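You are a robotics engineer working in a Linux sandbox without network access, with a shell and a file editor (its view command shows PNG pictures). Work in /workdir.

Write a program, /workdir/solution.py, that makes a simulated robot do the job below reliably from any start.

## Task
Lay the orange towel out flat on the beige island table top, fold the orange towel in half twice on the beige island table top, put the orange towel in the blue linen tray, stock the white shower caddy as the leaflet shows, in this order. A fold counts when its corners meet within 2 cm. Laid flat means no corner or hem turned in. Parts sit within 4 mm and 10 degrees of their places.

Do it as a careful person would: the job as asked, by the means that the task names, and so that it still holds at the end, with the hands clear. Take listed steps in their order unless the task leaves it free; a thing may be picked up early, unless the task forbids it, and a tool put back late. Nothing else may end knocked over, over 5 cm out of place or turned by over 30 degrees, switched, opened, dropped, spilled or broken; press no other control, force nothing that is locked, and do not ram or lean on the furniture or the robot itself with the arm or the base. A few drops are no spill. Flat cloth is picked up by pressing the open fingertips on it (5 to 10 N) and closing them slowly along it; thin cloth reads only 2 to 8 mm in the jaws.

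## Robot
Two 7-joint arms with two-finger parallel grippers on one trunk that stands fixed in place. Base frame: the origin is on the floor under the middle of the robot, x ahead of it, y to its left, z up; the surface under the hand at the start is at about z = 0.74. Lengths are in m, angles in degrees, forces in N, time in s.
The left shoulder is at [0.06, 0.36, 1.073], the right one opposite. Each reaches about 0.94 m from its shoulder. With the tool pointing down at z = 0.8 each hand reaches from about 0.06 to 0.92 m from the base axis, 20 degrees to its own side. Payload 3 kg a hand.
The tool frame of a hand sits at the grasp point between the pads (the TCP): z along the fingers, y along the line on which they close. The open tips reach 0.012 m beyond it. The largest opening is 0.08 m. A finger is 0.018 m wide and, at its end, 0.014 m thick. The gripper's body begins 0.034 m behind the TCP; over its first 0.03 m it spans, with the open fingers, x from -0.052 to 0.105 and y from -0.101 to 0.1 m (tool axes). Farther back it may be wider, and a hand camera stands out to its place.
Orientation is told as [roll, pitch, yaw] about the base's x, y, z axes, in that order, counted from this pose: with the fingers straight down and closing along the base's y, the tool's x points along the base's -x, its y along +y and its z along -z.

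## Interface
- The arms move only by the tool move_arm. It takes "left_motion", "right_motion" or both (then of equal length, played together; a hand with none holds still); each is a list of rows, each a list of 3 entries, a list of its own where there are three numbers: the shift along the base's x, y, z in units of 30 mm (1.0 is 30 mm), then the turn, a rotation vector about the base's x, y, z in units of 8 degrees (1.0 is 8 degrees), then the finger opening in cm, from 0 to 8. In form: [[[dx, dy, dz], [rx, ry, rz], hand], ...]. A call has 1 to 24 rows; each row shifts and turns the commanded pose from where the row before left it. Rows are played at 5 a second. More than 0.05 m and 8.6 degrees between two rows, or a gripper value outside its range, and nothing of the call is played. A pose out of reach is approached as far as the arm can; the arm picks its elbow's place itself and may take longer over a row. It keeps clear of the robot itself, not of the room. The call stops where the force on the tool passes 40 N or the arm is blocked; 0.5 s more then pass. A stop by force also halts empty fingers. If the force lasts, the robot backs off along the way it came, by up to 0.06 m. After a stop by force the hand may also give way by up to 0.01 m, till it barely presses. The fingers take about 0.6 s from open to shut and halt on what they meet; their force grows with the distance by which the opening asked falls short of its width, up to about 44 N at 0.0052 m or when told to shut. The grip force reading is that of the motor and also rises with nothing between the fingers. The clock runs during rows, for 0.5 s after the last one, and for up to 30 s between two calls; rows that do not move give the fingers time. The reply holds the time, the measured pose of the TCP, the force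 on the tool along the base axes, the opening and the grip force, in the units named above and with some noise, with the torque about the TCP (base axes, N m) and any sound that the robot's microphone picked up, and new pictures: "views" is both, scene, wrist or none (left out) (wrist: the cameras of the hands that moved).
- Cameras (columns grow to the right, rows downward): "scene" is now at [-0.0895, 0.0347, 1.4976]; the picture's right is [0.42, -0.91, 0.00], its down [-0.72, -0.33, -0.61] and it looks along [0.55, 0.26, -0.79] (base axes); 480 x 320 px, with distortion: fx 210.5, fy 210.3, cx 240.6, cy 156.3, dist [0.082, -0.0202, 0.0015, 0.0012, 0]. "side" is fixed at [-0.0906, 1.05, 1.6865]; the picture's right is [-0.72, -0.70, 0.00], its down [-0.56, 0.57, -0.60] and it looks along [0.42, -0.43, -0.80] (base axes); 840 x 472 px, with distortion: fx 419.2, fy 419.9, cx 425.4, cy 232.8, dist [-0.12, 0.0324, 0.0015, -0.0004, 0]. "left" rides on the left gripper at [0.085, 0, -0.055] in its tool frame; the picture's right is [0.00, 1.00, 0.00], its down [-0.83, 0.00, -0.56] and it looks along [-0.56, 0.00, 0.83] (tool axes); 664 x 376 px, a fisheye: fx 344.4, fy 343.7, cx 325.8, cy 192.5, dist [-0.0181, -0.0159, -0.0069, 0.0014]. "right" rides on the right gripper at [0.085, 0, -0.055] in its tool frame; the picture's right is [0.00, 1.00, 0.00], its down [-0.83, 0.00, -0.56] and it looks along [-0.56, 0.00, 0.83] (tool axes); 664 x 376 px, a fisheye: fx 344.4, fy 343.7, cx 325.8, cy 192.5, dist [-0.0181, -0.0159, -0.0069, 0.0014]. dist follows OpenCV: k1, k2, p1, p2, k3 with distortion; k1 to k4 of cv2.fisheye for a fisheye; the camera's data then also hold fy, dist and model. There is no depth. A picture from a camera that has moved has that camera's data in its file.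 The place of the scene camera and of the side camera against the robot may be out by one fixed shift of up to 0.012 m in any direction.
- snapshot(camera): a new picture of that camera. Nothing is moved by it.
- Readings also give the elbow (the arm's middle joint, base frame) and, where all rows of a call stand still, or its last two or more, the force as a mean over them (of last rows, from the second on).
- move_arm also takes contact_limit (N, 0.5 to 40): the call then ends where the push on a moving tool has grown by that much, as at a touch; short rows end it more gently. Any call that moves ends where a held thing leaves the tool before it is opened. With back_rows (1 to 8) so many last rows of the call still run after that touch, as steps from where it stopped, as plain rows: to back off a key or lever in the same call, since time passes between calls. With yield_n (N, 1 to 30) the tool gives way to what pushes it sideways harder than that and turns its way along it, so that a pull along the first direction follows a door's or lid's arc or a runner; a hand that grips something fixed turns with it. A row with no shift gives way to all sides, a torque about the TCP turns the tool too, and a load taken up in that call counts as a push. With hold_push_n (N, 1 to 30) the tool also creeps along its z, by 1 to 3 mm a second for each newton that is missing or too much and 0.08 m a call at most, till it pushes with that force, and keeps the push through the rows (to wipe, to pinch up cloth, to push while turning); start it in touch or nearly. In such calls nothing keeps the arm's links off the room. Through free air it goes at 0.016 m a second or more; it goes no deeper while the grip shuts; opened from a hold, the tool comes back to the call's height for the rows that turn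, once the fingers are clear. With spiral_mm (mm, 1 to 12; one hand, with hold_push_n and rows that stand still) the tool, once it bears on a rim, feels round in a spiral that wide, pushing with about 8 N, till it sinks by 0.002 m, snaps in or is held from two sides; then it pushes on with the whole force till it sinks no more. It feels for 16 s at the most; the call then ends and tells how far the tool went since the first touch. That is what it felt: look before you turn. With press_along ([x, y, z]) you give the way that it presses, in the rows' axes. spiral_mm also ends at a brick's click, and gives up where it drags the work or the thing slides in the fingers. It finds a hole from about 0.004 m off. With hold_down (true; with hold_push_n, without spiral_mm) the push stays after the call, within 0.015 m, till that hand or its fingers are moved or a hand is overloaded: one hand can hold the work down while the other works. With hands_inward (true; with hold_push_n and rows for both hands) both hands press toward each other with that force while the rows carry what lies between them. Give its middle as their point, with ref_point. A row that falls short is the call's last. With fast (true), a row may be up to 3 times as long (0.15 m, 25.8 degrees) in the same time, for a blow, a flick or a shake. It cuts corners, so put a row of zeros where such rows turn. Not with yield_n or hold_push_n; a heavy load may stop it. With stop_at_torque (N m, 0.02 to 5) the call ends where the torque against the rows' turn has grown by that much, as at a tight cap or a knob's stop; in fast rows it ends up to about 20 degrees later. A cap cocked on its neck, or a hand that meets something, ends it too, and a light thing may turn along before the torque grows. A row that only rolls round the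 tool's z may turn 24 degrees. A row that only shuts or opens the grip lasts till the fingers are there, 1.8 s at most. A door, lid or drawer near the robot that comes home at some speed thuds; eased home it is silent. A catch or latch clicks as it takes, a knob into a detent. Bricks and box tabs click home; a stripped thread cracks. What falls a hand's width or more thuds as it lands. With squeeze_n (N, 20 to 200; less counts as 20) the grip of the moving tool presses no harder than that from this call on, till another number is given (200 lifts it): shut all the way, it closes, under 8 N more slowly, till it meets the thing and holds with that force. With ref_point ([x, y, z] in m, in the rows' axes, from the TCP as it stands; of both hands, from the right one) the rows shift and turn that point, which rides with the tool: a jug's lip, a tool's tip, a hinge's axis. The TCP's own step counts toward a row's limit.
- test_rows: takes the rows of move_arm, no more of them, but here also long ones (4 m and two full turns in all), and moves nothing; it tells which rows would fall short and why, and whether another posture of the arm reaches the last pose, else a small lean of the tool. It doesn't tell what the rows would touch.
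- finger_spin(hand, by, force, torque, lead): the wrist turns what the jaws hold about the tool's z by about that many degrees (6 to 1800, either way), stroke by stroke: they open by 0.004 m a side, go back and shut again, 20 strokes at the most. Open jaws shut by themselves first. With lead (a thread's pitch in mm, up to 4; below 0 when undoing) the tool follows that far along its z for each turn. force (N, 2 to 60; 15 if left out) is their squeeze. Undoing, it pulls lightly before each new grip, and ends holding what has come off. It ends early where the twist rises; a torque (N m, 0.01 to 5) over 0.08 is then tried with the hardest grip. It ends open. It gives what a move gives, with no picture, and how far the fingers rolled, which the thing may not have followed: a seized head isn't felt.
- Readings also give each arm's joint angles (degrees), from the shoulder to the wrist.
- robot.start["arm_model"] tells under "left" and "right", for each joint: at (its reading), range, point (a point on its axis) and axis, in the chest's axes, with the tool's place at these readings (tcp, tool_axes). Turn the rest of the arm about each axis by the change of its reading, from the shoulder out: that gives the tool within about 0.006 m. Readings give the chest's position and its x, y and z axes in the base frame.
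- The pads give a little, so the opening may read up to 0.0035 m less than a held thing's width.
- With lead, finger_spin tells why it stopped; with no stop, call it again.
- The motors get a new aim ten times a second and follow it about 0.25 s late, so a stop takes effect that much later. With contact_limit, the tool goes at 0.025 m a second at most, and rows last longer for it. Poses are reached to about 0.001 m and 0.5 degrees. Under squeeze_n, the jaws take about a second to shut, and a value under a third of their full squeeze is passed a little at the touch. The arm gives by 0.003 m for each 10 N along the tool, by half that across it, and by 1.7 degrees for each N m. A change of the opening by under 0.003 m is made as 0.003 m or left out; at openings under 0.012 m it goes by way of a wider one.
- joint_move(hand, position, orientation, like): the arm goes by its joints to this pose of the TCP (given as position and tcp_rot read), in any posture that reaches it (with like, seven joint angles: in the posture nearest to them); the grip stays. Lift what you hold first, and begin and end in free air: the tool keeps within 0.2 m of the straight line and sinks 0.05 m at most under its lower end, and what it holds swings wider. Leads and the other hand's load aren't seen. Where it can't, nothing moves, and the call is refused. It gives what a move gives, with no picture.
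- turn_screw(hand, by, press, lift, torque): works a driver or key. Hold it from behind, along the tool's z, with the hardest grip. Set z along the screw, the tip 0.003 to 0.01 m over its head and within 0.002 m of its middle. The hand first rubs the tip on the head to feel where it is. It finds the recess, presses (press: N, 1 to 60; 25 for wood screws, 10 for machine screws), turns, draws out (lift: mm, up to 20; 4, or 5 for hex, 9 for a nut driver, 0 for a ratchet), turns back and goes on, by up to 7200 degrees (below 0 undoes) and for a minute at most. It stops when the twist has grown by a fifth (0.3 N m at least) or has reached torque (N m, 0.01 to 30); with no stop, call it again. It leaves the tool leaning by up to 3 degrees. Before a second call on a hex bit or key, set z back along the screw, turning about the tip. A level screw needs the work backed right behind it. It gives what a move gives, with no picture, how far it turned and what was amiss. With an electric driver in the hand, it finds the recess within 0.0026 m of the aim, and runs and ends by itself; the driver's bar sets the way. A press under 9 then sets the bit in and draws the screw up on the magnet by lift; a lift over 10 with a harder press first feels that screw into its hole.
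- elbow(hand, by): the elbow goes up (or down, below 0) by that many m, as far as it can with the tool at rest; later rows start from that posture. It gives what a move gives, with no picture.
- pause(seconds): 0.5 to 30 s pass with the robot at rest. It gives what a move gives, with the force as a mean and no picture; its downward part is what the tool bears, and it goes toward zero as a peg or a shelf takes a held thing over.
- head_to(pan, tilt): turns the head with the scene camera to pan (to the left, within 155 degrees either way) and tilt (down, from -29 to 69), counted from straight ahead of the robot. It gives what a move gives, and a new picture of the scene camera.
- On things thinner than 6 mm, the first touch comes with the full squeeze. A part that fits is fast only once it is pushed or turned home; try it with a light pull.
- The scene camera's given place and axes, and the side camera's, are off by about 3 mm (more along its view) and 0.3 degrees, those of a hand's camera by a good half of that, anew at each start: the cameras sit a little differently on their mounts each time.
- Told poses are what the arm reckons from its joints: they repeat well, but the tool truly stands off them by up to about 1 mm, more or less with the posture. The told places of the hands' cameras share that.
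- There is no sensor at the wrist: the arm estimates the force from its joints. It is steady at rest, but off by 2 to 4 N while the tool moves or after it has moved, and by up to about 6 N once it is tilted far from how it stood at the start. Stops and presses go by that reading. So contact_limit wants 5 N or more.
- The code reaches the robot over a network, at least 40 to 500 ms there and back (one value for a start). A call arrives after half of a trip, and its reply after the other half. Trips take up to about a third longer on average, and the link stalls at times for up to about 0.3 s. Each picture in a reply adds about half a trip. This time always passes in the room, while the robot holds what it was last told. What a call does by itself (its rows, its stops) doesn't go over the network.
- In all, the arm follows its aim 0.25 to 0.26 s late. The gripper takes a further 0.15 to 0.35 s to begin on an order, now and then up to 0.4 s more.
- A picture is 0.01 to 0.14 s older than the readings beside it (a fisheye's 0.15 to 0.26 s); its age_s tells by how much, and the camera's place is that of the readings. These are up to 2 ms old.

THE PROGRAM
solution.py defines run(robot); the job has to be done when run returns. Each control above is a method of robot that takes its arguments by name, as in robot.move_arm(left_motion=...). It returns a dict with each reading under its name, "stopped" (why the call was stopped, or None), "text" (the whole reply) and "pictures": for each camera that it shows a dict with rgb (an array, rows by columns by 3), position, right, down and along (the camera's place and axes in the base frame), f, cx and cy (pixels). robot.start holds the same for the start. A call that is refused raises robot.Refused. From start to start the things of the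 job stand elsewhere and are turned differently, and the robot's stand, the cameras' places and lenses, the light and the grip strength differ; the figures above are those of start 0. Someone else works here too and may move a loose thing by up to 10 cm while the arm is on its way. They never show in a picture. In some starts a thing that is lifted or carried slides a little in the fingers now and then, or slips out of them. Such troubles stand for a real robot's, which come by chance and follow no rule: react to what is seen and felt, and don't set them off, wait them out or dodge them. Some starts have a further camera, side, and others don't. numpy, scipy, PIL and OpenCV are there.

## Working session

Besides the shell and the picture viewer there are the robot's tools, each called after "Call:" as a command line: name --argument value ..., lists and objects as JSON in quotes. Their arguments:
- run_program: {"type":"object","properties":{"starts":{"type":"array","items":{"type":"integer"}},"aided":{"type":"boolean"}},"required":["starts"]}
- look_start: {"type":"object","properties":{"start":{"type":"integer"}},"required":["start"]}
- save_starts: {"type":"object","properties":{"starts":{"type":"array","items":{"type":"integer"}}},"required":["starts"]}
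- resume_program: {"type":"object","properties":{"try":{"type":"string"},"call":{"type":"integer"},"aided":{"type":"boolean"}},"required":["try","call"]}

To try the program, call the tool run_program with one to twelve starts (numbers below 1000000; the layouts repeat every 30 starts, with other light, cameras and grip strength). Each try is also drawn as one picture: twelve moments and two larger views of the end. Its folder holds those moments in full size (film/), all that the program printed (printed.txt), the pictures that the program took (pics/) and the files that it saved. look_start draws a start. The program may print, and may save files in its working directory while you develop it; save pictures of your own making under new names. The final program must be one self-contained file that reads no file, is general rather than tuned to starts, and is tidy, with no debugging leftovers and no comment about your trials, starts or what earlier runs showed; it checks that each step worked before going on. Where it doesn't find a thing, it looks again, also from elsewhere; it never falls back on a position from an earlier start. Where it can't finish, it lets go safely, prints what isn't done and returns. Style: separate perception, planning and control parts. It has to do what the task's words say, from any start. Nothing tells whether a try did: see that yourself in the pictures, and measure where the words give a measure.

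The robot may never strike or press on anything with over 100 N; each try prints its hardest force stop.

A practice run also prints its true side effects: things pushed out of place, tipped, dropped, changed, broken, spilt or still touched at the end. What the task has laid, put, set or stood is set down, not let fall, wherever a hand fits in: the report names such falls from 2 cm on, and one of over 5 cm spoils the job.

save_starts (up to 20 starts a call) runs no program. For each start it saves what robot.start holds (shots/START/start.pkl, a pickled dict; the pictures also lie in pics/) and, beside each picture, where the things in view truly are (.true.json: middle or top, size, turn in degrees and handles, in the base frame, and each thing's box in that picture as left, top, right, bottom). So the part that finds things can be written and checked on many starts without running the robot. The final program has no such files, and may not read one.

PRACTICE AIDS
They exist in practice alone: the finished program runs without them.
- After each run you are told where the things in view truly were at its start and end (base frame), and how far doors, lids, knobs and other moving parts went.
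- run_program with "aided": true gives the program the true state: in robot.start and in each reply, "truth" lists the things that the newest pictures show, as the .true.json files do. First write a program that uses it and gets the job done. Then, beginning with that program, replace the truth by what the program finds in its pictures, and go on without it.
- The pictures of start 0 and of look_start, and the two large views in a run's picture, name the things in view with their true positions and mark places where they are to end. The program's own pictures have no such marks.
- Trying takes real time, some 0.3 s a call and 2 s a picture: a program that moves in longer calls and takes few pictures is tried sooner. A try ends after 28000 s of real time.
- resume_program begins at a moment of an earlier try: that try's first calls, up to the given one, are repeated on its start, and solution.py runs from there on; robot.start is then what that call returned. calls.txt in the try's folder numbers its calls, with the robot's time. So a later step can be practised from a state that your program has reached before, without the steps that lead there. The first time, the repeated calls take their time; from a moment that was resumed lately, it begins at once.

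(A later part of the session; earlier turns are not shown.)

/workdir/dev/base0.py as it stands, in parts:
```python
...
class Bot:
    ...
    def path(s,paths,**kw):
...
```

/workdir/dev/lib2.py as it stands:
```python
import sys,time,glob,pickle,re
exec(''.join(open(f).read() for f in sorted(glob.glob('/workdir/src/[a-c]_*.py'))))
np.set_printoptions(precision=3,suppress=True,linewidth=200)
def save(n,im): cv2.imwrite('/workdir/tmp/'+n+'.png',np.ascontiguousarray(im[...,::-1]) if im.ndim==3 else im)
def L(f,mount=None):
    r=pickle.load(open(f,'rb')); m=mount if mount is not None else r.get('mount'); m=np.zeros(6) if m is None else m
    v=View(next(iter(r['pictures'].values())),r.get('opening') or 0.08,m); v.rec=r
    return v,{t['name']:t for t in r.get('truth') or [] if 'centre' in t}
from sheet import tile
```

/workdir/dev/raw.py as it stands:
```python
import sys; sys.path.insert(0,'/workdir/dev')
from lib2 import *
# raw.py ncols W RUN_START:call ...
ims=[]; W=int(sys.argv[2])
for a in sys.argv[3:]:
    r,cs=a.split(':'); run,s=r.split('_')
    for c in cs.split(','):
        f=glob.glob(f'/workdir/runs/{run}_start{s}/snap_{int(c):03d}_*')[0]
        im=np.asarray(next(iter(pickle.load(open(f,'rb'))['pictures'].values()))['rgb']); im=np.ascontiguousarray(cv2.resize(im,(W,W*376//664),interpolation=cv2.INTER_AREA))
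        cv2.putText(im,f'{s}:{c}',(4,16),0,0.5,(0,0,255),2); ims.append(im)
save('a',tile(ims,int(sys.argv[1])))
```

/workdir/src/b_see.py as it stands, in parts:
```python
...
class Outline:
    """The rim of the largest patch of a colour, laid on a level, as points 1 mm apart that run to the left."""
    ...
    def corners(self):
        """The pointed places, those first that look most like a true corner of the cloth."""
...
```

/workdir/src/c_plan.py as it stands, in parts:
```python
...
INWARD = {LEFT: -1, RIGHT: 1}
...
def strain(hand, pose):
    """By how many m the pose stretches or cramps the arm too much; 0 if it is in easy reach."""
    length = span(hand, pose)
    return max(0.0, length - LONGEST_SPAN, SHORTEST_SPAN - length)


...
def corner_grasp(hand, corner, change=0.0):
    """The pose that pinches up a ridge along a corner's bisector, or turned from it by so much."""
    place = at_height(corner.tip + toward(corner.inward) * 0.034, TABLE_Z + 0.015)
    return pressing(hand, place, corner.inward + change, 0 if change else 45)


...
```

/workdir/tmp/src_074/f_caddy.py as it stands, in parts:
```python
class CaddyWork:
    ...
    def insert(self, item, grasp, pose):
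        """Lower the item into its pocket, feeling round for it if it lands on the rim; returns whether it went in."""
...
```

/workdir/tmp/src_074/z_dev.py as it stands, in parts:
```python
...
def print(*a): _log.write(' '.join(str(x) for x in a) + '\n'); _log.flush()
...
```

View /workdir/tmp/a.png

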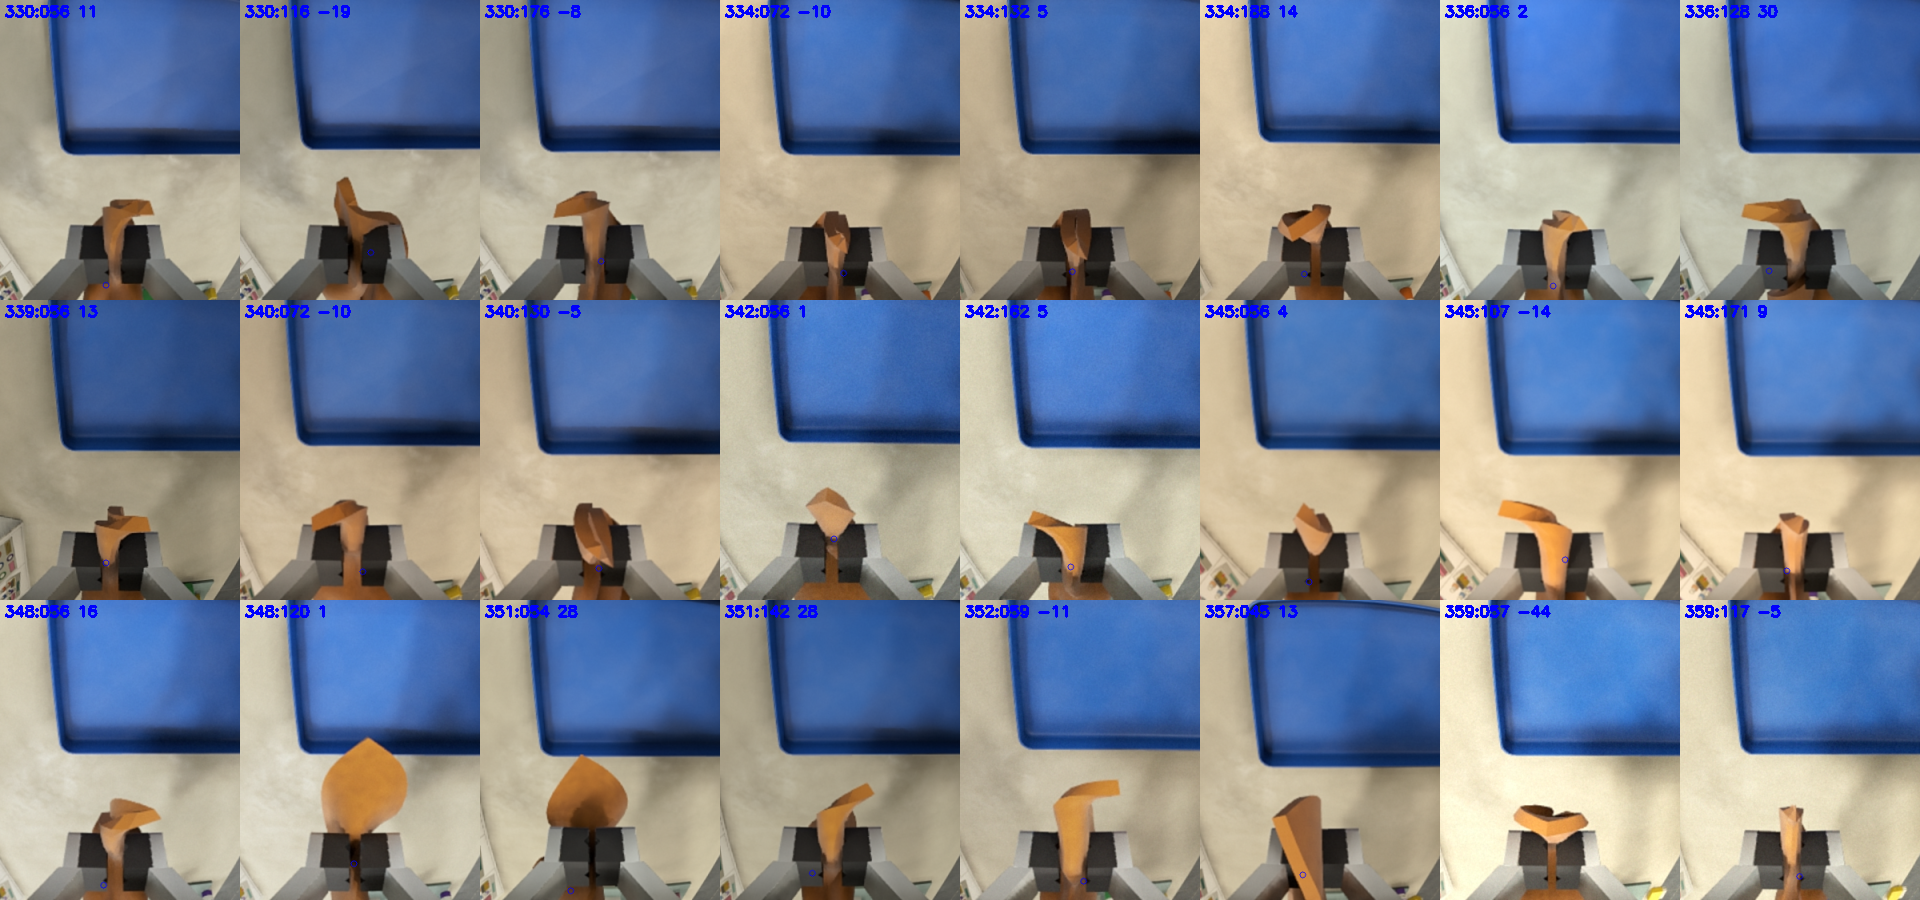

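```bash
cd /workdir; diff tmp/src_074/c_plan.py src/c_plan.py; diff tmp/src_074/e_towel.py src/e_towel.py | head -230; grep -n -A14 "^def first_hold" runs/075_start300/solution.py; python dev/rounds.py '074*' '075*'
```

```text
156c156
<     for corner in (*outline.corners(), Corner(outline.points[::50].mean(0), 0.0, np.inf)):
---
>     for corner in (*outline.corners(), Corner(outline.heart() - X * 0.034, 0.0, np.inf)):
160a161,167
> 
> 
> def top_corner(outline, table):
>     """The corner of a folded towel's top layer, which lies a little inside its near right corner; or None."""
>     corners = [corner for corner in outline.corners() if abs(corner.inward - 45) < 30 and table.is_free(corner.tip)]
>     corner = min(corners, key=lambda each: each.tip[0] + each.tip[1], default=None)
>     return corner and corner._replace(tip=corner.tip + turn(corner.inward * Z) @ (0.022, -0.007, 0))
7a8
>     GENTLE = (0.048, 5)  # takes only the top layer of several
14,15c15,16
<         for _ in range(6):
<             sheet = self.lay_flat()
---
>         for attempt in range(7):
>             sheet = self.lay_flat(folded=attempt > 0)
21d21
<                 self.gather()
54c54
<     def pinch(self, poses, layers=1):
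---
>     def pinch(self, poses, layers=1, gently=False):
56c56
<         arms, hands, (opening, push) = self.arms, list(poses), self.PINCHES[layers]
---
>         arms, hands, (opening, push) = self.arms, list(poses), self.GENTLE if gently else self.PINCHES[layers]
82c82
<     def pinch_corner(self, hand, corner):
---
>     def pinch_corner(self, hand, corner, gently=False):
87c87
<                 return self.pinch({hand: grasp})
---
>                 return self.pinch({hand: grasp}, gently=gently)
94,97c94,100
<     def stretch(self, goal):
<         """Move the hands apart till the cloth between them is taut; returns their distance."""
<         self.arms.move(goal, contact_limit=5, within=0.05)
<         return norm(self.arms.place(LEFT) - self.arms.place(RIGHT))
---
>     def stretch(self, goal, expected):
>         """Move the hands apart till the cloth is taut, doubting a stop short of the expected distance; returns the distance."""
>         for _ in range(2):
>             self.arms.move(goal, contact_limit=5, within=0.05)
>             if self.arms.gap() > expected:
>                 break
>         return self.arms.gap()
115,118c118,122
<         hands = [hand for hand in INWARD if arms.holds(hand)]
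<         for hand in set(INWARD) - set(hands):
<             arms.fingers([hand], [OPEN])
<             arms.unwind(hand, self.table.rest(hand))
---
>         hands = [hand for hand in INWARD if arms.holds(hand)][:1 if arms.gap() < 0.19 else 2]
>         for hand in INWARD:
>             if hand not in hands:
>                 arms.fingers([hand], [OPEN])
>                 arms.unwind(hand, self.table.rest(hand))
131c135
<     def lay_flat(self):
---
>     def lay_flat(self, folded):
134,135c138,139
<         A corner that was pinched on the wrong face comes out twisted.  The trailing corners come out
<         clean, though, and by way of them the far corners get clean too.
---
>         A hem that is held by the face away from the robot cannot be drawn.  The towel is then trailed
>         toward the robot, which lays out the other hem, clean and ready to be taken.
138c142
<         for _ in range(10):
---
>         for attempt in range(14):
140c144,146
<                 outline = outline or self.find()
---
>                 if not outline:
>                     self.gather()
>                     outline = self.find()
144,150c150,151
<                 if near_hem:
<                     self.take_corners(near_hem, -45)
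<                     self.lay_toward_robot()
<                     outline = self.look(self.spot(0.16, 0, 0))
<                 far_hem = short_hem(outline, 180, self.table)
<                 if far_hem:
<                     self.take_corners(far_hem, 45)
---
>                 if near_hem and outline.area > 0.8 * TOWEL_LENGTH * TOWEL_WIDTH:
>                     splay = self.take_corners(near_hem, -45)
152,153c153,156
<                     self.take_short_hem(self.take_diagonal(outline))
<                 self.draw_over_edge(45 if far_hem else (45, 0))
---
>                     splay = self.take_short_hem(self.take_diagonal(self.take_hold(outline, folded and attempt == 0)))
>                 if min(splay) < 0:
>                     splay = self.take_corners(self.lay_toward_robot(splay), 45)
>                 self.draw_over_edge(splay)
157d159
<                 self.gather()
161,162c163,172
<     def take_diagonal(self, outline):
<         """Pick the towel up and pass it from hand to hand by its lowest corner, till they hold a diagonal."""
---
>     def take_hold(self, outline, folded):
>         """Pinch the towel by a corner with one hand; returns that hand."""
>         top = folded and top_corner(outline, self.table)
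>         holder, corner = (RIGHT, top) if top else first_hold(outline, self.table)
>         self.arms.travel({OTHER[holder]: self.table.rest(OTHER[holder])})
>         self.pinch_corner(holder, corner, gently=bool(top))
>         return holder
> 
>     def take_diagonal(self, holder):
>         """Pass the towel from hand to hand by its lowest corner, till they hold a diagonal; returns its length."""
164,166d173
<         holder, corner = first_hold(outline, self.table)
<         arms.travel({OTHER[holder]: self.table.rest(OTHER[holder])})
<         self.pinch_corner(holder, corner)
169c176
<             arms.move({hand: raised(arms.pose(hand), 0.04 if hand == holder else 0.12) for hand in INWARD})
---
>             arms.move({hand: raised(arms.pose(hand), 0.04 if hand == holder else 0.12) for hand in INWARD}, within=0.1)
172,174c179,182
<             arms.move(apart(self.spot(0.16, -0.05 * INWARD[holder], 1.27), 0.2), within=0.05)
<             arms.fingers([holder], [OPEN])
<             arms.follow(holder, raised(arms.pose(holder), 0.05), self.table.rest(holder), within=0.05)
---
>             if arms.gap() > 0.17:
>                 arms.move(apart(self.spot(0.16, -0.05 * INWARD[holder], 1.27), 0.2), within=0.05)
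>             arms.fingers([holder], [OPEN] * 2)
>             arms.follow(holder, (arms.place(holder) - Y * INWARD[holder] * 0.06, arms.pose(holder)[1]), self.table.rest(holder), within=0.1)
182c190,191
<         arms.follow(holder, raised(arms.pose(holder), 0.06))
---
>         if arms.place(holder)[2] < 1.0:
>             arms.follow(holder, raised(arms.pose(holder), 0.06))
198a208,210
>     def flap_side(self):
>         return 1
> 
200c212,215
<         """Lay the stretched diagonal down so that the free corners spread out, and take the nearer one."""
---
>         """Lay the stretched diagonal down with the corner next to the right hand's on top, and take that one.
> 
>         Returns by how much the hands are to be turned to the robot.
>         """
208c223
<         size = self.stretch(diagonal(0.30, 1.02, length + 0.06, -0.32)) - 0.02
---
>         size = self.stretch(diagonal(0.30, 1.02, length + 0.06, -0.32), 0.49) - 0.02
211,212c226,230
<         arms.move(diagonal(0.39, 0.97, size), diagonal(0.38, 0.92, size), diagonal(0.28, 0.81, size),
<                   diagonal(0.15, 0.80, size, yaw=60), step=0.03, within=0.05)
---
>         side = self.flap_side()
>         base = 0.25 + 0.02 * side
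>         arms.move(diagonal(base + 0.12 * side, 0.97 + 0.05 * (side < 0), size), diagonal(base + 0.11 * side, 0.92, size),
>                   diagonal(base + 0.01 * side, 0.81, size), diagonal(base - 0.12 * side, 0.80, size, yaw=90 - 30 * side),
>                   step=0.03, within=0.05)
214c232
<         arms.follow(LEFT, eased(LEFT, spot(0.12, 0.18, 0.90), -90), eased(LEFT, spot(0.10, 0.15, 0.84), -90))
---
>         arms.follow(LEFT, eased(LEFT, spot(base - 0.15 * side, 0.18, 0.90), -90), eased(LEFT, spot(base - 0.17 * side, 0.15, 0.84), -90))
216c234
<         view = arms.look_from(LEFT, viewpoint(LEFT, spot(0.27, -0.05, TABLE_Z), -90, 0.34, 20), grip=OPEN)
---
>         view = arms.look_from(LEFT, viewpoint(LEFT, spot(base, -0.05, TABLE_Z), -90, 0.34, 20), grip=OPEN)
218c236
<                  and corner.tip[0] > held[0] + 0.07 and abs(norm((corner.tip - held)[:2]) - 0.25) < 0.055]
---
>                  and (corner.tip - held)[0] * side > 0.07 and abs(norm((corner.tip - held)[:2]) - 0.25) < 0.055]
221,223c239,242
<         self.pinch_corner(LEFT, max(flaps, key=lambda corner: corner.tip[0] - 0.002 * corner.flaw))
<         arms.move({hand: raised(arms.pose(hand), 0.05) for hand in INWARD}, apart(spot(0.22, -0.14, 0.95), 0.22, 25),
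<                   apart(spot(0.2, -0.09, 1.1), 0.19, 30), within=0.05)
---
>         self.pinch_corner(LEFT, max(flaps, key=lambda corner: corner.tip[0] * side - 0.002 * corner.flaw))
>         arms.move({LEFT: raised(arms.pose(LEFT), 0.05), RIGHT: (held + Z * 0.05, turn(12 * X) @ arms.pose(RIGHT)[1])},
>                   apart(spot(0.22, -0.14, 0.95), 0.22, 25 * side), apart(spot(0.2, -0.09, 1.1), 0.19, 30 * side), within=0.05)
>         return 45 * side, 0
228,229c247,249
<         gap = norm(arms.place(LEFT) - arms.place(RIGHT))
<         arms.move({hand: raised(arms.pose(hand), 0.05) for hand in hem}, apart(self.spot(0.18, 0, 1.0), gap - 0.02, splay), within=0.05)
---
>         arms.move({hand: raised(arms.pose(hand), 0.05) for hand in hem},
>                   apart(self.spot(0.18, 0, 1.0), arms.gap() - 0.02, splay), within=0.05)
>         return splay, splay
235c255
<         gap = self.stretch(apart(self.spot(0.18, 0, 1.27), 0.32, splay)) - 0.006
---
>         gap = self.stretch(apart(self.spot(0.18, 0, 1.27), 0.32, splay), 0.2) - 0.006
240,244c260,265
<     def lay_toward_robot(self):
<         """Trail the free hem over the table, so that it lies straight with its corners in reach of both hands."""
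<         gap = self.hang(-30)
<         self.arms.move(apart(self.spot(0.42, 0, 1.23), gap, -30), within=0.1)
<         self.arms.move(*(apart(self.spot(ahead, 0, z), gap, -30) for ahead, z in
---
>     def lay_toward_robot(self, splay):
>         """Trail the free hem over the table, so that it lies straight and in reach of both hands; returns its corners."""
>         splay = np.maximum(splay, -30)
>         gap = self.hang(splay)
>         self.arms.move(apart(self.spot(0.42, 0, 1.23), gap, splay), within=0.1)
>         self.arms.move(*(apart(self.spot(ahead, 0, z), gap, splay) for ahead, z in
246a268,271
>         hem = short_hem(self.look(self.spot(0.16, 0, 0)), 180, self.table)
>         if not hem:
>             raise Trouble("the far hem does not lie straight")
>         return hem
287c312
<         gap = norm(arms.place(LEFT) - arms.place(RIGHT)) - 0.001
---
>         gap = arms.gap() - 0.001
327c352
<         toe, outward = self.take_end(place, stack.size)
---
>         toe, outward = self.take_end(self.measure(place, stack.size, layers=4))
340c365,367
<         self.spread(lambda opening: in_tray(0.05, 0.767, opening))
---
>         openings = np.linspace(0.02, OPEN, 7)  # the rear fingertip stands still, so that the end unrolls
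>         arms.grip_along(RIGHT, [in_tray(0.05, 0.767, opening) for opening in openings], list(openings))
>         self.release([RIGHT], [OPEN])
345c372
<     def take_end(self, place, size):
---
>     def take_end(self, stack):
348,358c375,385
<         for push in (10, 12, 14):
<             stack = self.measure(place, size, layers=4)
<             toe = at_height(stack.middle + stack.rotation @ (self.GRIP_ASIDE, 0.068 - stack.size[1] / 2, 0), TABLE_Z + 0.017)
<             outward = stack.yaw - 90
<             first = by_toe(toe, outward, 10, OPEN)
<             arms.travel({LEFT: self.table.rest(LEFT)})
<             arms.travel({RIGHT: raised(first, 0.05)}, height=0.88, grip=OPEN, within=0.012)
<             arms.follow(RIGHT, raised(first, 0.015))
<             arms.follow(RIGHT, first, contact_limit=12)
<             arms.fingers([RIGHT], [OPEN] * 4, hold_push_n=push)
1043:def first_hold(outline, table, by_middle):
1044-    """The hand and the place by which to pick the towel up: the cleanest corner in reach, or its middle."""
1045-    middle = Corner(outline.heart() - X * 0.034, 0.0, np.inf)
1046-    for corner in ([middle, *outline.corners()] if by_middle else [*outline.corners(), middle]):
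1047-        for hand in sorted(INWARD, key=lambda either: INWARD[either] * (corner.tip[1] - table.lane + 0.08)):
1048-            if table.is_free(corner.tip) and not strain(hand, corner_grasp(hand, corner)):
1049-                return hand, corner
1050-    raise Trouble("no part of the towel is in reach")
1051-
1052-
1053-def right_hand_corner(outline, table):
1054-    """The nearest clean corner whose short hem runs to the left, seen toward its tip; or None.
1055-
1056-    It is known by the long hem, which runs the other way to a second corner.
1057-    """
== 270
  60 [37 open=0.24] diag l.52 hem s.543 draw s.231 -> [93] open=0.99
  226 [118 open=0.46] diag l.49 hem s.497 draw s.242 -> [174] open=0.87
  342 [174 open=0.87] diag l.51 hem s.526 draw s.231 -> [234] open=0.96
  462 [234 open=0.96] diag l.53 hem s.562 draw s.229 -> [303] open=1.0
== 273
  114 [76 open=0.24] diag l.51 hem s.542 draw s.218 -> [134] open=0.99
== 275
  211 [127 open=0.24] diag l.51 hem s.526 draw s.221 -> [185] open=0.99
== 276
  63 [37 open=0.24] diag l.51 hem s.532 [66] ! the corner next to the held one does not sho
  149 [78 open=0.2] diag l [93] ! the fingers did not get hold of the cloth
  237 [118 open=0.19] diag l.43 r.48 hem s.491 [164] ! the corner next to the held one does not sho
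  356 [176 open=0.27] diag l.32 r.53 hem s.525 draw s.215 -> [253] open=1.0
  627 [294 open=0.28] corn draw s.267 -> [317] open=0.24
== 279
  57 [37 open=0.24] diag l.51 hem s.545 draw s.216 -> [93] open=0.98
== 281
  114 [78 open=0.24] diag l.50 hem s.547 draw s.223 -> [134] open=0.98
  380 [223 open=0.27] diag l.25 r.28 l.34 r.30 [291] ! the towel does not come to hang by a corner
  526 [308 open=0.24] diag r.35 l.53 hem s.551 draw s.217 -> [381] open=0.61
== 282
  50 [37 open=0.24] diag l.51 hem s.538 draw s.238 -> [93] open=0.97
  158 [93 open=0.97] corn s.238 corn [113] ! the right hand lost what it held
  237 [126 open=0.26] diag l.40 r.53 hem s.592 [172] ! no large orange thing is in view
  338 [184 open=0.35] diag l.53 hem s.559 draw s.217 -> [240] open=0.71
  446 [240 open=0.71] diag l.53 [258] ! the right hand lost what it held
  507 [272 open=0.3] diag l.45 r.53 hem s.568 [318] ! the corner next to the held one does not sho
== 284
  113 [79 open=0.24] diag l.50 hem s.530 draw s.217 -> [135] open=0.99
  307 [178 open=0.27] corn s.192 corn draw s.184 -> [213] open=0.28
  380 [213 open=0.28] diag r.25 l.33 r.27 l.38 [278] ! the towel does not come to hang by a corner
  539 [298 open=0.2] diag l.36 r.28 l.34 r.27 [363] ! the towel does not come to hang by a corner
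  687 [380 open=0.17] diag [380] ! the fingers did not get hold of the cloth
== 285
  54 [37 open=0.24] diag l.50 hem s.529 [66] ! stopped in row 13 (right hand): the held thi
  136 [81 open=0.45] diag l.51 hem s.490 draw s.229 -> [137] open=0.5
  241 [137 open=0.5] diag l.36 r.52 hem s.563 draw s.207 -> [213] open=0.41
  387 [213 open=0.41] diag l.53 hem s.556 draw s.234 -> [280] open=1.0
  610 [315 open=0.27] diag l.48 hem s.451 [329] ! the hands do not hold the two ends of a diag
== 286
  53 [37 open=0.24] diag l.53 [51] ! the right hand lost what it held
  109 [65 open=0.26] diag l.49 hem [79] ! the left hand lost what it held
  171 [98 open=0.25] diag l.44 r.46 l.53 hem s.564 [161] ! the left hand fell short of its goal
  321 [174 open=0.33] diag l.47 r.51 hem s.514 [220] ! the corner next to the held one does not sho
  428 [232 open=0.24] diag l.53 hem s.569 draw s.217 -> [290] open=0.77
  541 [290 open=0.77] diag l.53 hem s.562 draw s.220 -> [346] open=0.82
== 288
  48 [37 open=0.24] diag l.50 hem s.484 draw s.219 -> [93] open=1.0
  281 [158 open=0.24] diag l.50 hem s.463 [172] ! the hands do not hold the two ends of a diag
  335 [186 open=0.31] diag l.53 hem s.465 [200] ! the hands do not hold the two ends of a diag
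  399 [217 open=0.34] diag l.46 r.45 l.53 hem s.544 draw s.222 -> [320] open=0.67
== 289
  120 [77 open=0.24] diag l.51 hem s.539 draw s.221 -> [142] open=0.99
== 300
  33 [16 open=0.24] diag l [30] ! the right hand cannot get at the corner
  75 [43 open=0.2] diag l.43 r.53 hem s.514 draw s.222 -> [116] open=0.79
  242 [123 open=0.72] diag r.53 hem s.554 draw s.223 -> [186] open=1.0
== 304
  31 [16 open=0.24] diag l [30] ! the trailing corner does not show
  70 [38 open=0.21] diag l.41 r.53 hem s.538 [84] ! the corner next to the held one does not sho
  173 [96 open=0.3] diag l.25 r.49 hem s.476 [144] ! the corner next to the held one does not sho
  284 [156 open=0.27] diag l.53 hem s.545 draw s.217 -> [218] open=1.0
== 306
  32 [16 open=0.24] diag l [30] ! the trailing corner does not show
  73 [38 open=0.2] diag l.39 r.45 l.53 hem s.563 draw s.219 -> [130] open=1.0
== 309
  30 [16 open=0.24] diag l [30] ! the right hand cannot get at the corner
  70 [43 open=0.2] diag l.25 r.40 l.53 hem s.563 draw s.233 -> [144] open=0.98
== 310
  29 [16 open=0.24] diag l [30] ! the right hand cannot get at the corner
  68 [43 open=0.19] diag l.25 r.31 [74] ! the right hand fell short of its goal
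  156 [91 open=0.29] diag l.32 r.52 hem s.547 draw s.228 -> [171] open=1.0
== 312
  31 [16 open=0.24] diag l [30] ! the trailing corner does not show
  94 [38 open=0.2] diag l [38] ! the left hand lost what it held
  117 [63 open=0.24] diag l.25 [77] ! stopped in row 10 (left hand): the force on 
== 315
  34 [16 open=0.24] diag l.51 hem s.526 draw s.214 -> [79] open=1.0
  261 [126 open=0.27] diag l [140] ! the right hand cannot get at the corner
  301 [153 open=0.21] diag l.28 r.33 l.53 hem s.550 [216] ! the left hand fell short of its goal
== 316
  29 [16 open=0.24] diag l.50 hem s.534 draw s.228 -> [72] open=1.0
  224 [115 open=0.28] diag l [129] ! the fingers did not get hold of the cloth
  290 [152 open=0.17] diag l.25 r.25 l.32 [200] ! the towel does not come to hang by a corner
  414 [220 open=0.2] diag l [234] ! the right hand cannot get at the corner
== 318
  37 [16 open=0.24] diag l.51 hem s.532 draw s.244 -> [72] open=1.0
  154 [72 open=1.0] corn s.230 corn draw s.232 -> [116] open=1.0
== 320
  34 [16 open=0.24] diag l.53 hem s.550 draw s.219 -> [72] open=1.0
  238 [115 open=0.26] diag r.53 hem s.541 draw s.221 -> [173] open=0.98
  343 [173 open=0.98] corn s.251 corn draw s.235 -> [221] open=0.98
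== 322
  40 [17 open=0.24] diag l.46 r.50 hem s.502 [64] ! the corner next to the held one does not sho
  155 [73 open=0.28] diag l.25 r.51 hem s.503 draw s.218 -> [150] open=0.59
  336 [157 open=0.56] diag r.52 hem s.537 [186] ! the corner next to the held one does not sho
== 327
  40 [17 open=0.24] diag l.50 hem s.500 draw s.228 -> [82] open=0.63
  189 [89 open=0.6] diag r.53 hem s.545 [118] ! the corner next to the held one does not sho
  269 [127 open=0.31] diag r.38 l.51 hem s.519 [174] ! the corner next to the held one does not sho
  388 [183 open=0.26] diag l [197] ! the right hand cannot get at the corner
```

```bash
cd /workdir; python dev/raw.py 3 640 076_330:90 076_339:90 074_270:234,174 075_318:72 075_320:173,221 074_282:93 074_286:346; for a in 076_start330:90 076_start339:90 074_start270:234 075_start318:72 075_start320:173 075_start320:221 074_start282:93; do grep -A3 "^  ${a##*:} snap" runs/${a%%:*}/log.txt | cut -c1-250; done
```

```text
  90 snap left look [[0.771, 0.156, 0.749], [0.784, 0.428, 0.75], [0.308, 0.455, 0.744], [0.301, 0.161, 0.743]] 0.98 0.766
< look Outline(mid=[0.54  0.303] area=0.943 hidden=0)
RECT Rect(mid=[0.531 0.299] yaw=-2.9 size=[463.27  290.231] ext=[478.155 297.176] gaps=[ 6.113 10.156  3.737  3.377] bulge=20.1 whole=True)
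CORNERS [([0.306, 0.452], -46, 4), ([0.301, 0.163], 44, 7), ([0.78, 0.426], -141, 16), ([0.764, 0.156], 148, 75)]
  90 snap left look [[0.773, 0.156, 0.748], [0.777, 0.429, 0.753], [0.311, 0.46, 0.746], [0.305, 0.165, 0.743]] 0.95 0.76
< look Outline(mid=[0.541 0.307] area=0.953 hidden=0)
RECT Rect(mid=[0.533 0.306] yaw=-1.3 size=[457.011 294.499] ext=[474.421 298.409] gaps=[ 3.537  0.967 11.216  1.382] bulge=15.8 whole=True)
CORNERS [([0.779, 0.43], -150, 5), ([0.304, 0.165], 43, 8), ([0.309, 0.458], -48, 18), ([0.769, 0.155], 136, 59)]
  234 snap left look [[0.325, 0.128, 0.743], [0.287, 0.406, 0.743], [0.762, 0.443, 0.749], [0.717, 0.171, 0.743]] 0.96 0.766
< look Outline(mid=[0.532 0.286] area=0.940 hidden=0)
RECT Rect(mid=[0.538 0.286] yaw=4.8 size=[469.791 289.595] ext=[477.771 295.378] gaps=[12.992 31.614  5.055  4.751] bulge=27.6 whole=True)
CORNERS [([0.291, 0.405], -40, 3), ([0.752, 0.162], 132, 4), ([0.763, 0.444], -134, 15), ([0.325, 0.132], 46, 17)]
  72 snap left look [[0.342, 0.107, 0.743], [0.343, 0.401, 0.743], [0.817, 0.393, 0.748], [0.76, 0.121, 0.743]] 1.0 0.763
< look Outline(mid=[0.58  0.252] area=0.970 hidden=0)
RECT Rect(mid=[0.579 0.252] yaw=-1.0 size=[473.865 293.366] ext=[478.931 298.404] gaps=[ 3.763 29.221  3.345  3.938] bulge=26.1 whole=True)
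CORNERS [([0.344, 0.397], -45, 1), ([0.344, 0.109], 43, 5), ([0.816, 0.392], -136, 10), ([0.784, 0.107], 127, 20), ([0.809, 0.178], 152, 113)]
  173 snap left look [[0.812, 0.396, 0.744], [0.757, 0.127, 0.743], [0.342, 0.099, 0.743], [0.337, 0.394, 0.746]] 0.98 0.761
< look Outline(mid=[0.577 0.245] area=0.968 hidden=0)
RECT Rect(mid=[0.577 0.246] yaw=0.0 size=[473.352 293.195] ext=[478.007 296.96 ] gaps=[ 4.453 31.25   4.309  2.748] bulge=25.1 whole=True)
CORNERS [([0.346, 0.1], 45, 3), ([0.81, 0.39], -133, 5), ([0.339, 0.388], -43, 10), ([0.78, 0.103], 123, 18)]
  221 snap left look [[0.81, 0.394, 0.749], [0.811, 0.101, 0.743], [0.34, 0.096, 0.743], [0.336, 0.392, 0.746]] 0.98 0.751
< look Outline(mid=[0.573 0.246] area=0.982 hidden=0)
RECT Rect(mid=[0.573 0.247] yaw=0.7 size=[473.645 293.095] ext=[479.501 295.643] gaps=[3.481 3.893 2.877 3.294] bulge=3.5 whole=True)
CORNERS [([0.342, 0.098], 48, 4), ([0.808, 0.104], 135, 6), ([0.336, 0.388], -43, 8), ([0.808, 0.393], -134, 14)]
  93 snap left look [[0.303, 0.152, 0.743], [0.303, 0.447, 0.743], [0.777, 0.44, 0.747], [0.709, 0.159, 0.743]] 0.97 0.763
< look Outline(mid=[0.536 0.301] area=0.954 hidden=0)
RECT Rect(mid=[0.53  0.301] yaw=-1.3 size=[462.237 294.404] ext=[475.758 301.912] gaps=[ 4.774 23.887  2.301  7.215] bulge=18.5 whole=True)
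CORNERS [([0.302, 0.155], 46, 3), ([0.301, 0.445], -45, 4), ([0.736, 0.158], 123, 5), ([0.773, 0.439], -137, 15)]
```

View /workdir/tmp/a.png

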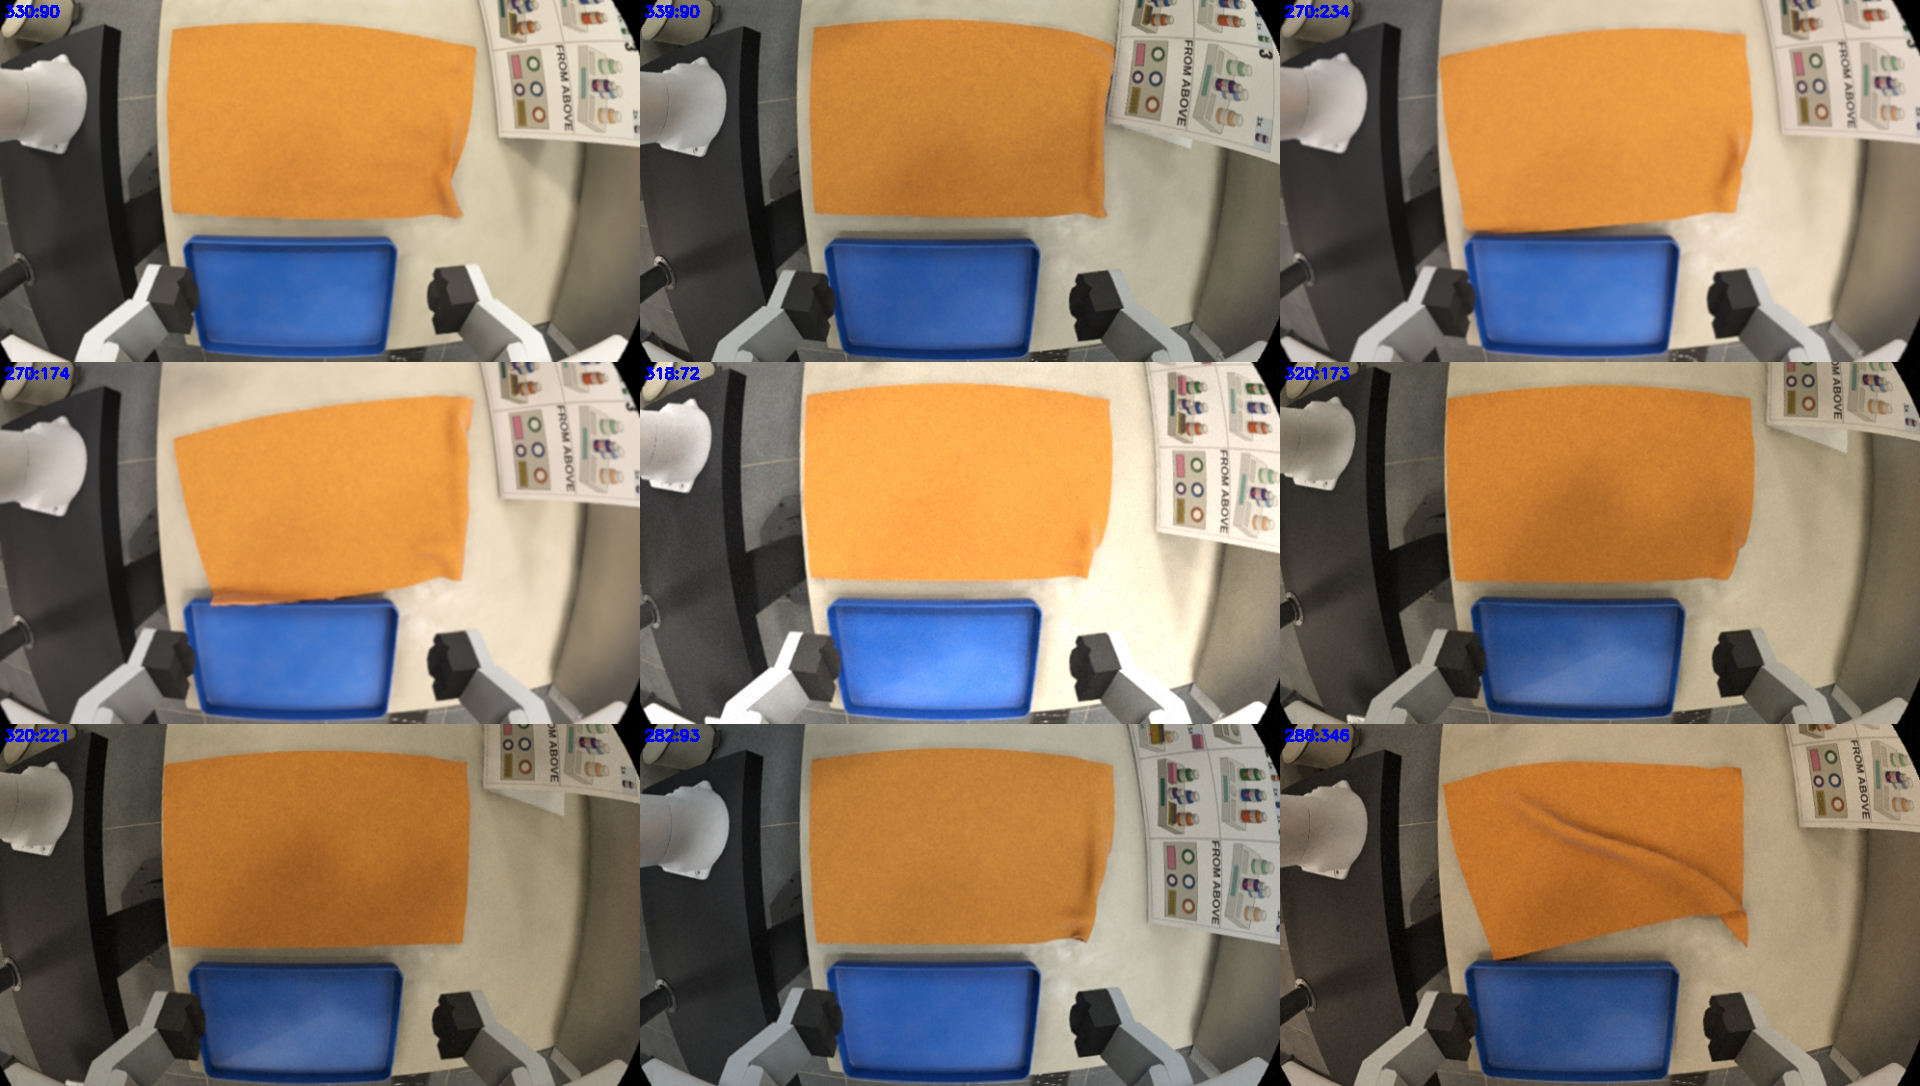

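```bash
cd /workdir; cat dev/lib2.py; cat > dev/q1.py <<'E'
import sys; sys.path.insert(0,'/workdir/dev')
from lib2 import *
import re
for r,c in (('076_start330',90),('074_start270',234),('074_start270',174),('074_start286',346),('074_start286',290),('075_start300',123),('076_start348',96),('076_start342',90)):
    d=f'/workdir/runs/{r}'; v,t=L(glob.glob(f'{d}/snap_{c:03d}_*')[0]); o=Outline(v,'orange',0.744)
    m=re.search(r'edge=(\S+) lane=(\S+)',open(d+'/log.txt').read())
    if m: edge,lane=map(float,m.groups())
    else: edge,lane=0.282,0.303
    print(r,c,edge,lane,round(o.area/0.141,2),[(k.tip[:2].round(3).tolist(),round(k.inward),round(k.flaw),[round(strain(h,corner_grasp(h,k)),3) for h in INWARD]) for k in o.corners() if k.tip[0]<0.5])
E
python dev/q1.py; grep -A12 "^  90 snap" runs/076_start330/log.txt | cut -c1-200
```

```text
import sys,time,glob,pickle,re
exec(''.join(open(f).read() for f in sorted(glob.glob('/workdir/src/[a-c]_*.py'))))
np.set_printoptions(precision=3,suppress=True,linewidth=200)
def save(n,im): cv2.imwrite('/workdir/tmp/'+n+'.png',np.ascontiguousarray(im[...,::-1]) if im.ndim==3 else im)
def L(f,mount=None):
    r=pickle.load(open(f,'rb')); m=mount if mount is not None else r.get('mount'); m=np.zeros(6) if m is None else m
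    v=View(next(iter(r['pictures'].values())),r.get('opening') or 0.08,m); v.rec=r
    return v,{t['name']:t for t in r.get('truth') or [] if 'centre' in t}
from sheet import tile
076_start330 90 0.2851 0.3009 0.94 [([0.306, 0.452], -46, 4, [np.float64(0.001), 0.0]), ([0.301, 0.163], 44, 7, [0.0, 0.0])]
074_start270 234 0.282 0.303 0.94 [([0.291, 0.405], -40, 3, [0.0, np.float64(0.0)]), ([0.325, 0.132], 46, 17, [0.0, 0.0])]
074_start270 174 0.282 0.303 0.86 [([0.317, 0.373], -36, 2, [0.0, 0.0]), ([0.372, 0.115], 50, 29, [0.0, 0.0])]
074_start286 346 0.282 0.303 0.8 [([0.368, 0.127], 53, 10, [0.0, 0.0]), ([0.293, 0.404], -35, 13, [0.0, 0.0])]
074_start286 290 0.282 0.303 0.75 [([0.295, 0.404], -32, 5, [0.0, np.float64(0.001)]), ([0.385, 0.128], 60, 8, [0.0, 0.0])]
075_start300 123 0.2778 0.2997 0.71 [([0.338, 0.319], -48, 3, [0.0, 0.0]), ([0.348, 0.143], 57, 21, [0.0, 0.0]), ([0.419, 0.362], -35, 75, [0.0, 0.0])]
076_start348 96 0.3314 0.2529 0.68 [([0.375, 0.244], 25, 4, [0.0, 0.0])]
076_start342 90 0.2821 0.2999 0.7 [([0.3, 0.434], -45, 11, [0.0, 0.0]), ([0.3, 0.272], 43, 23, [0.0, 0.0])]
  90 snap left look [[0.771, 0.156, 0.749], [0.784, 0.428, 0.75], [0.308, 0.455, 0.744], [0.301, 0.161, 0.743]] 0.98 0.766
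< look Outline(mid=[0.54  0.303] area=0.943 hidden=0)
RECT Rect(mid=[0.531 0.299] yaw=-2.9 size=[463.27  290.231] ext=[478.155 297.176] gaps=[ 6.113 10.156  3.737  3.377] bulge=20.1 whole=True)
CORNERS [([0.306, 0.452], -46, 4), ([0.301, 0.163], 44, 7), ([0.78, 0.426], -141, 16), ([0.764, 0.156], 148, 75)]
< pull_in Outline(mid=[0.54  0.303] area=0.943 hidden=0)
> take_hold Outline(mid=[0.54  0.303] area=0.943 hidden=0) False real=557
  91 t=162 m  l: [0.4248, 0.6303, 1.02] [-0.1, 0.0, -45.0] F[-1.2, -0.5, 1.4] o=0.0801 j=[16, -20, -51, 140, -18, 54, -67] 
> pinch_corner right C([0.306 0.452] -46 4) gently=False real=562
  92 test every row is in reach
> pinch {right: P([0.3296, 0.4271, 0.755] z=[0.01, 0.34, -0.94] x=88.9)} gently=False real=563
> pressing_height 1 real=563
< pressing_height 0.7581
  93 t=168 m  r: [0.3422, 0.3615, 0.9007] [-9.4, 14.0, -124.3] F[0.6, 0.5, -1.3] o=0.0549 j=[53, 46, 19, 83, -11, 38, -165] 
```

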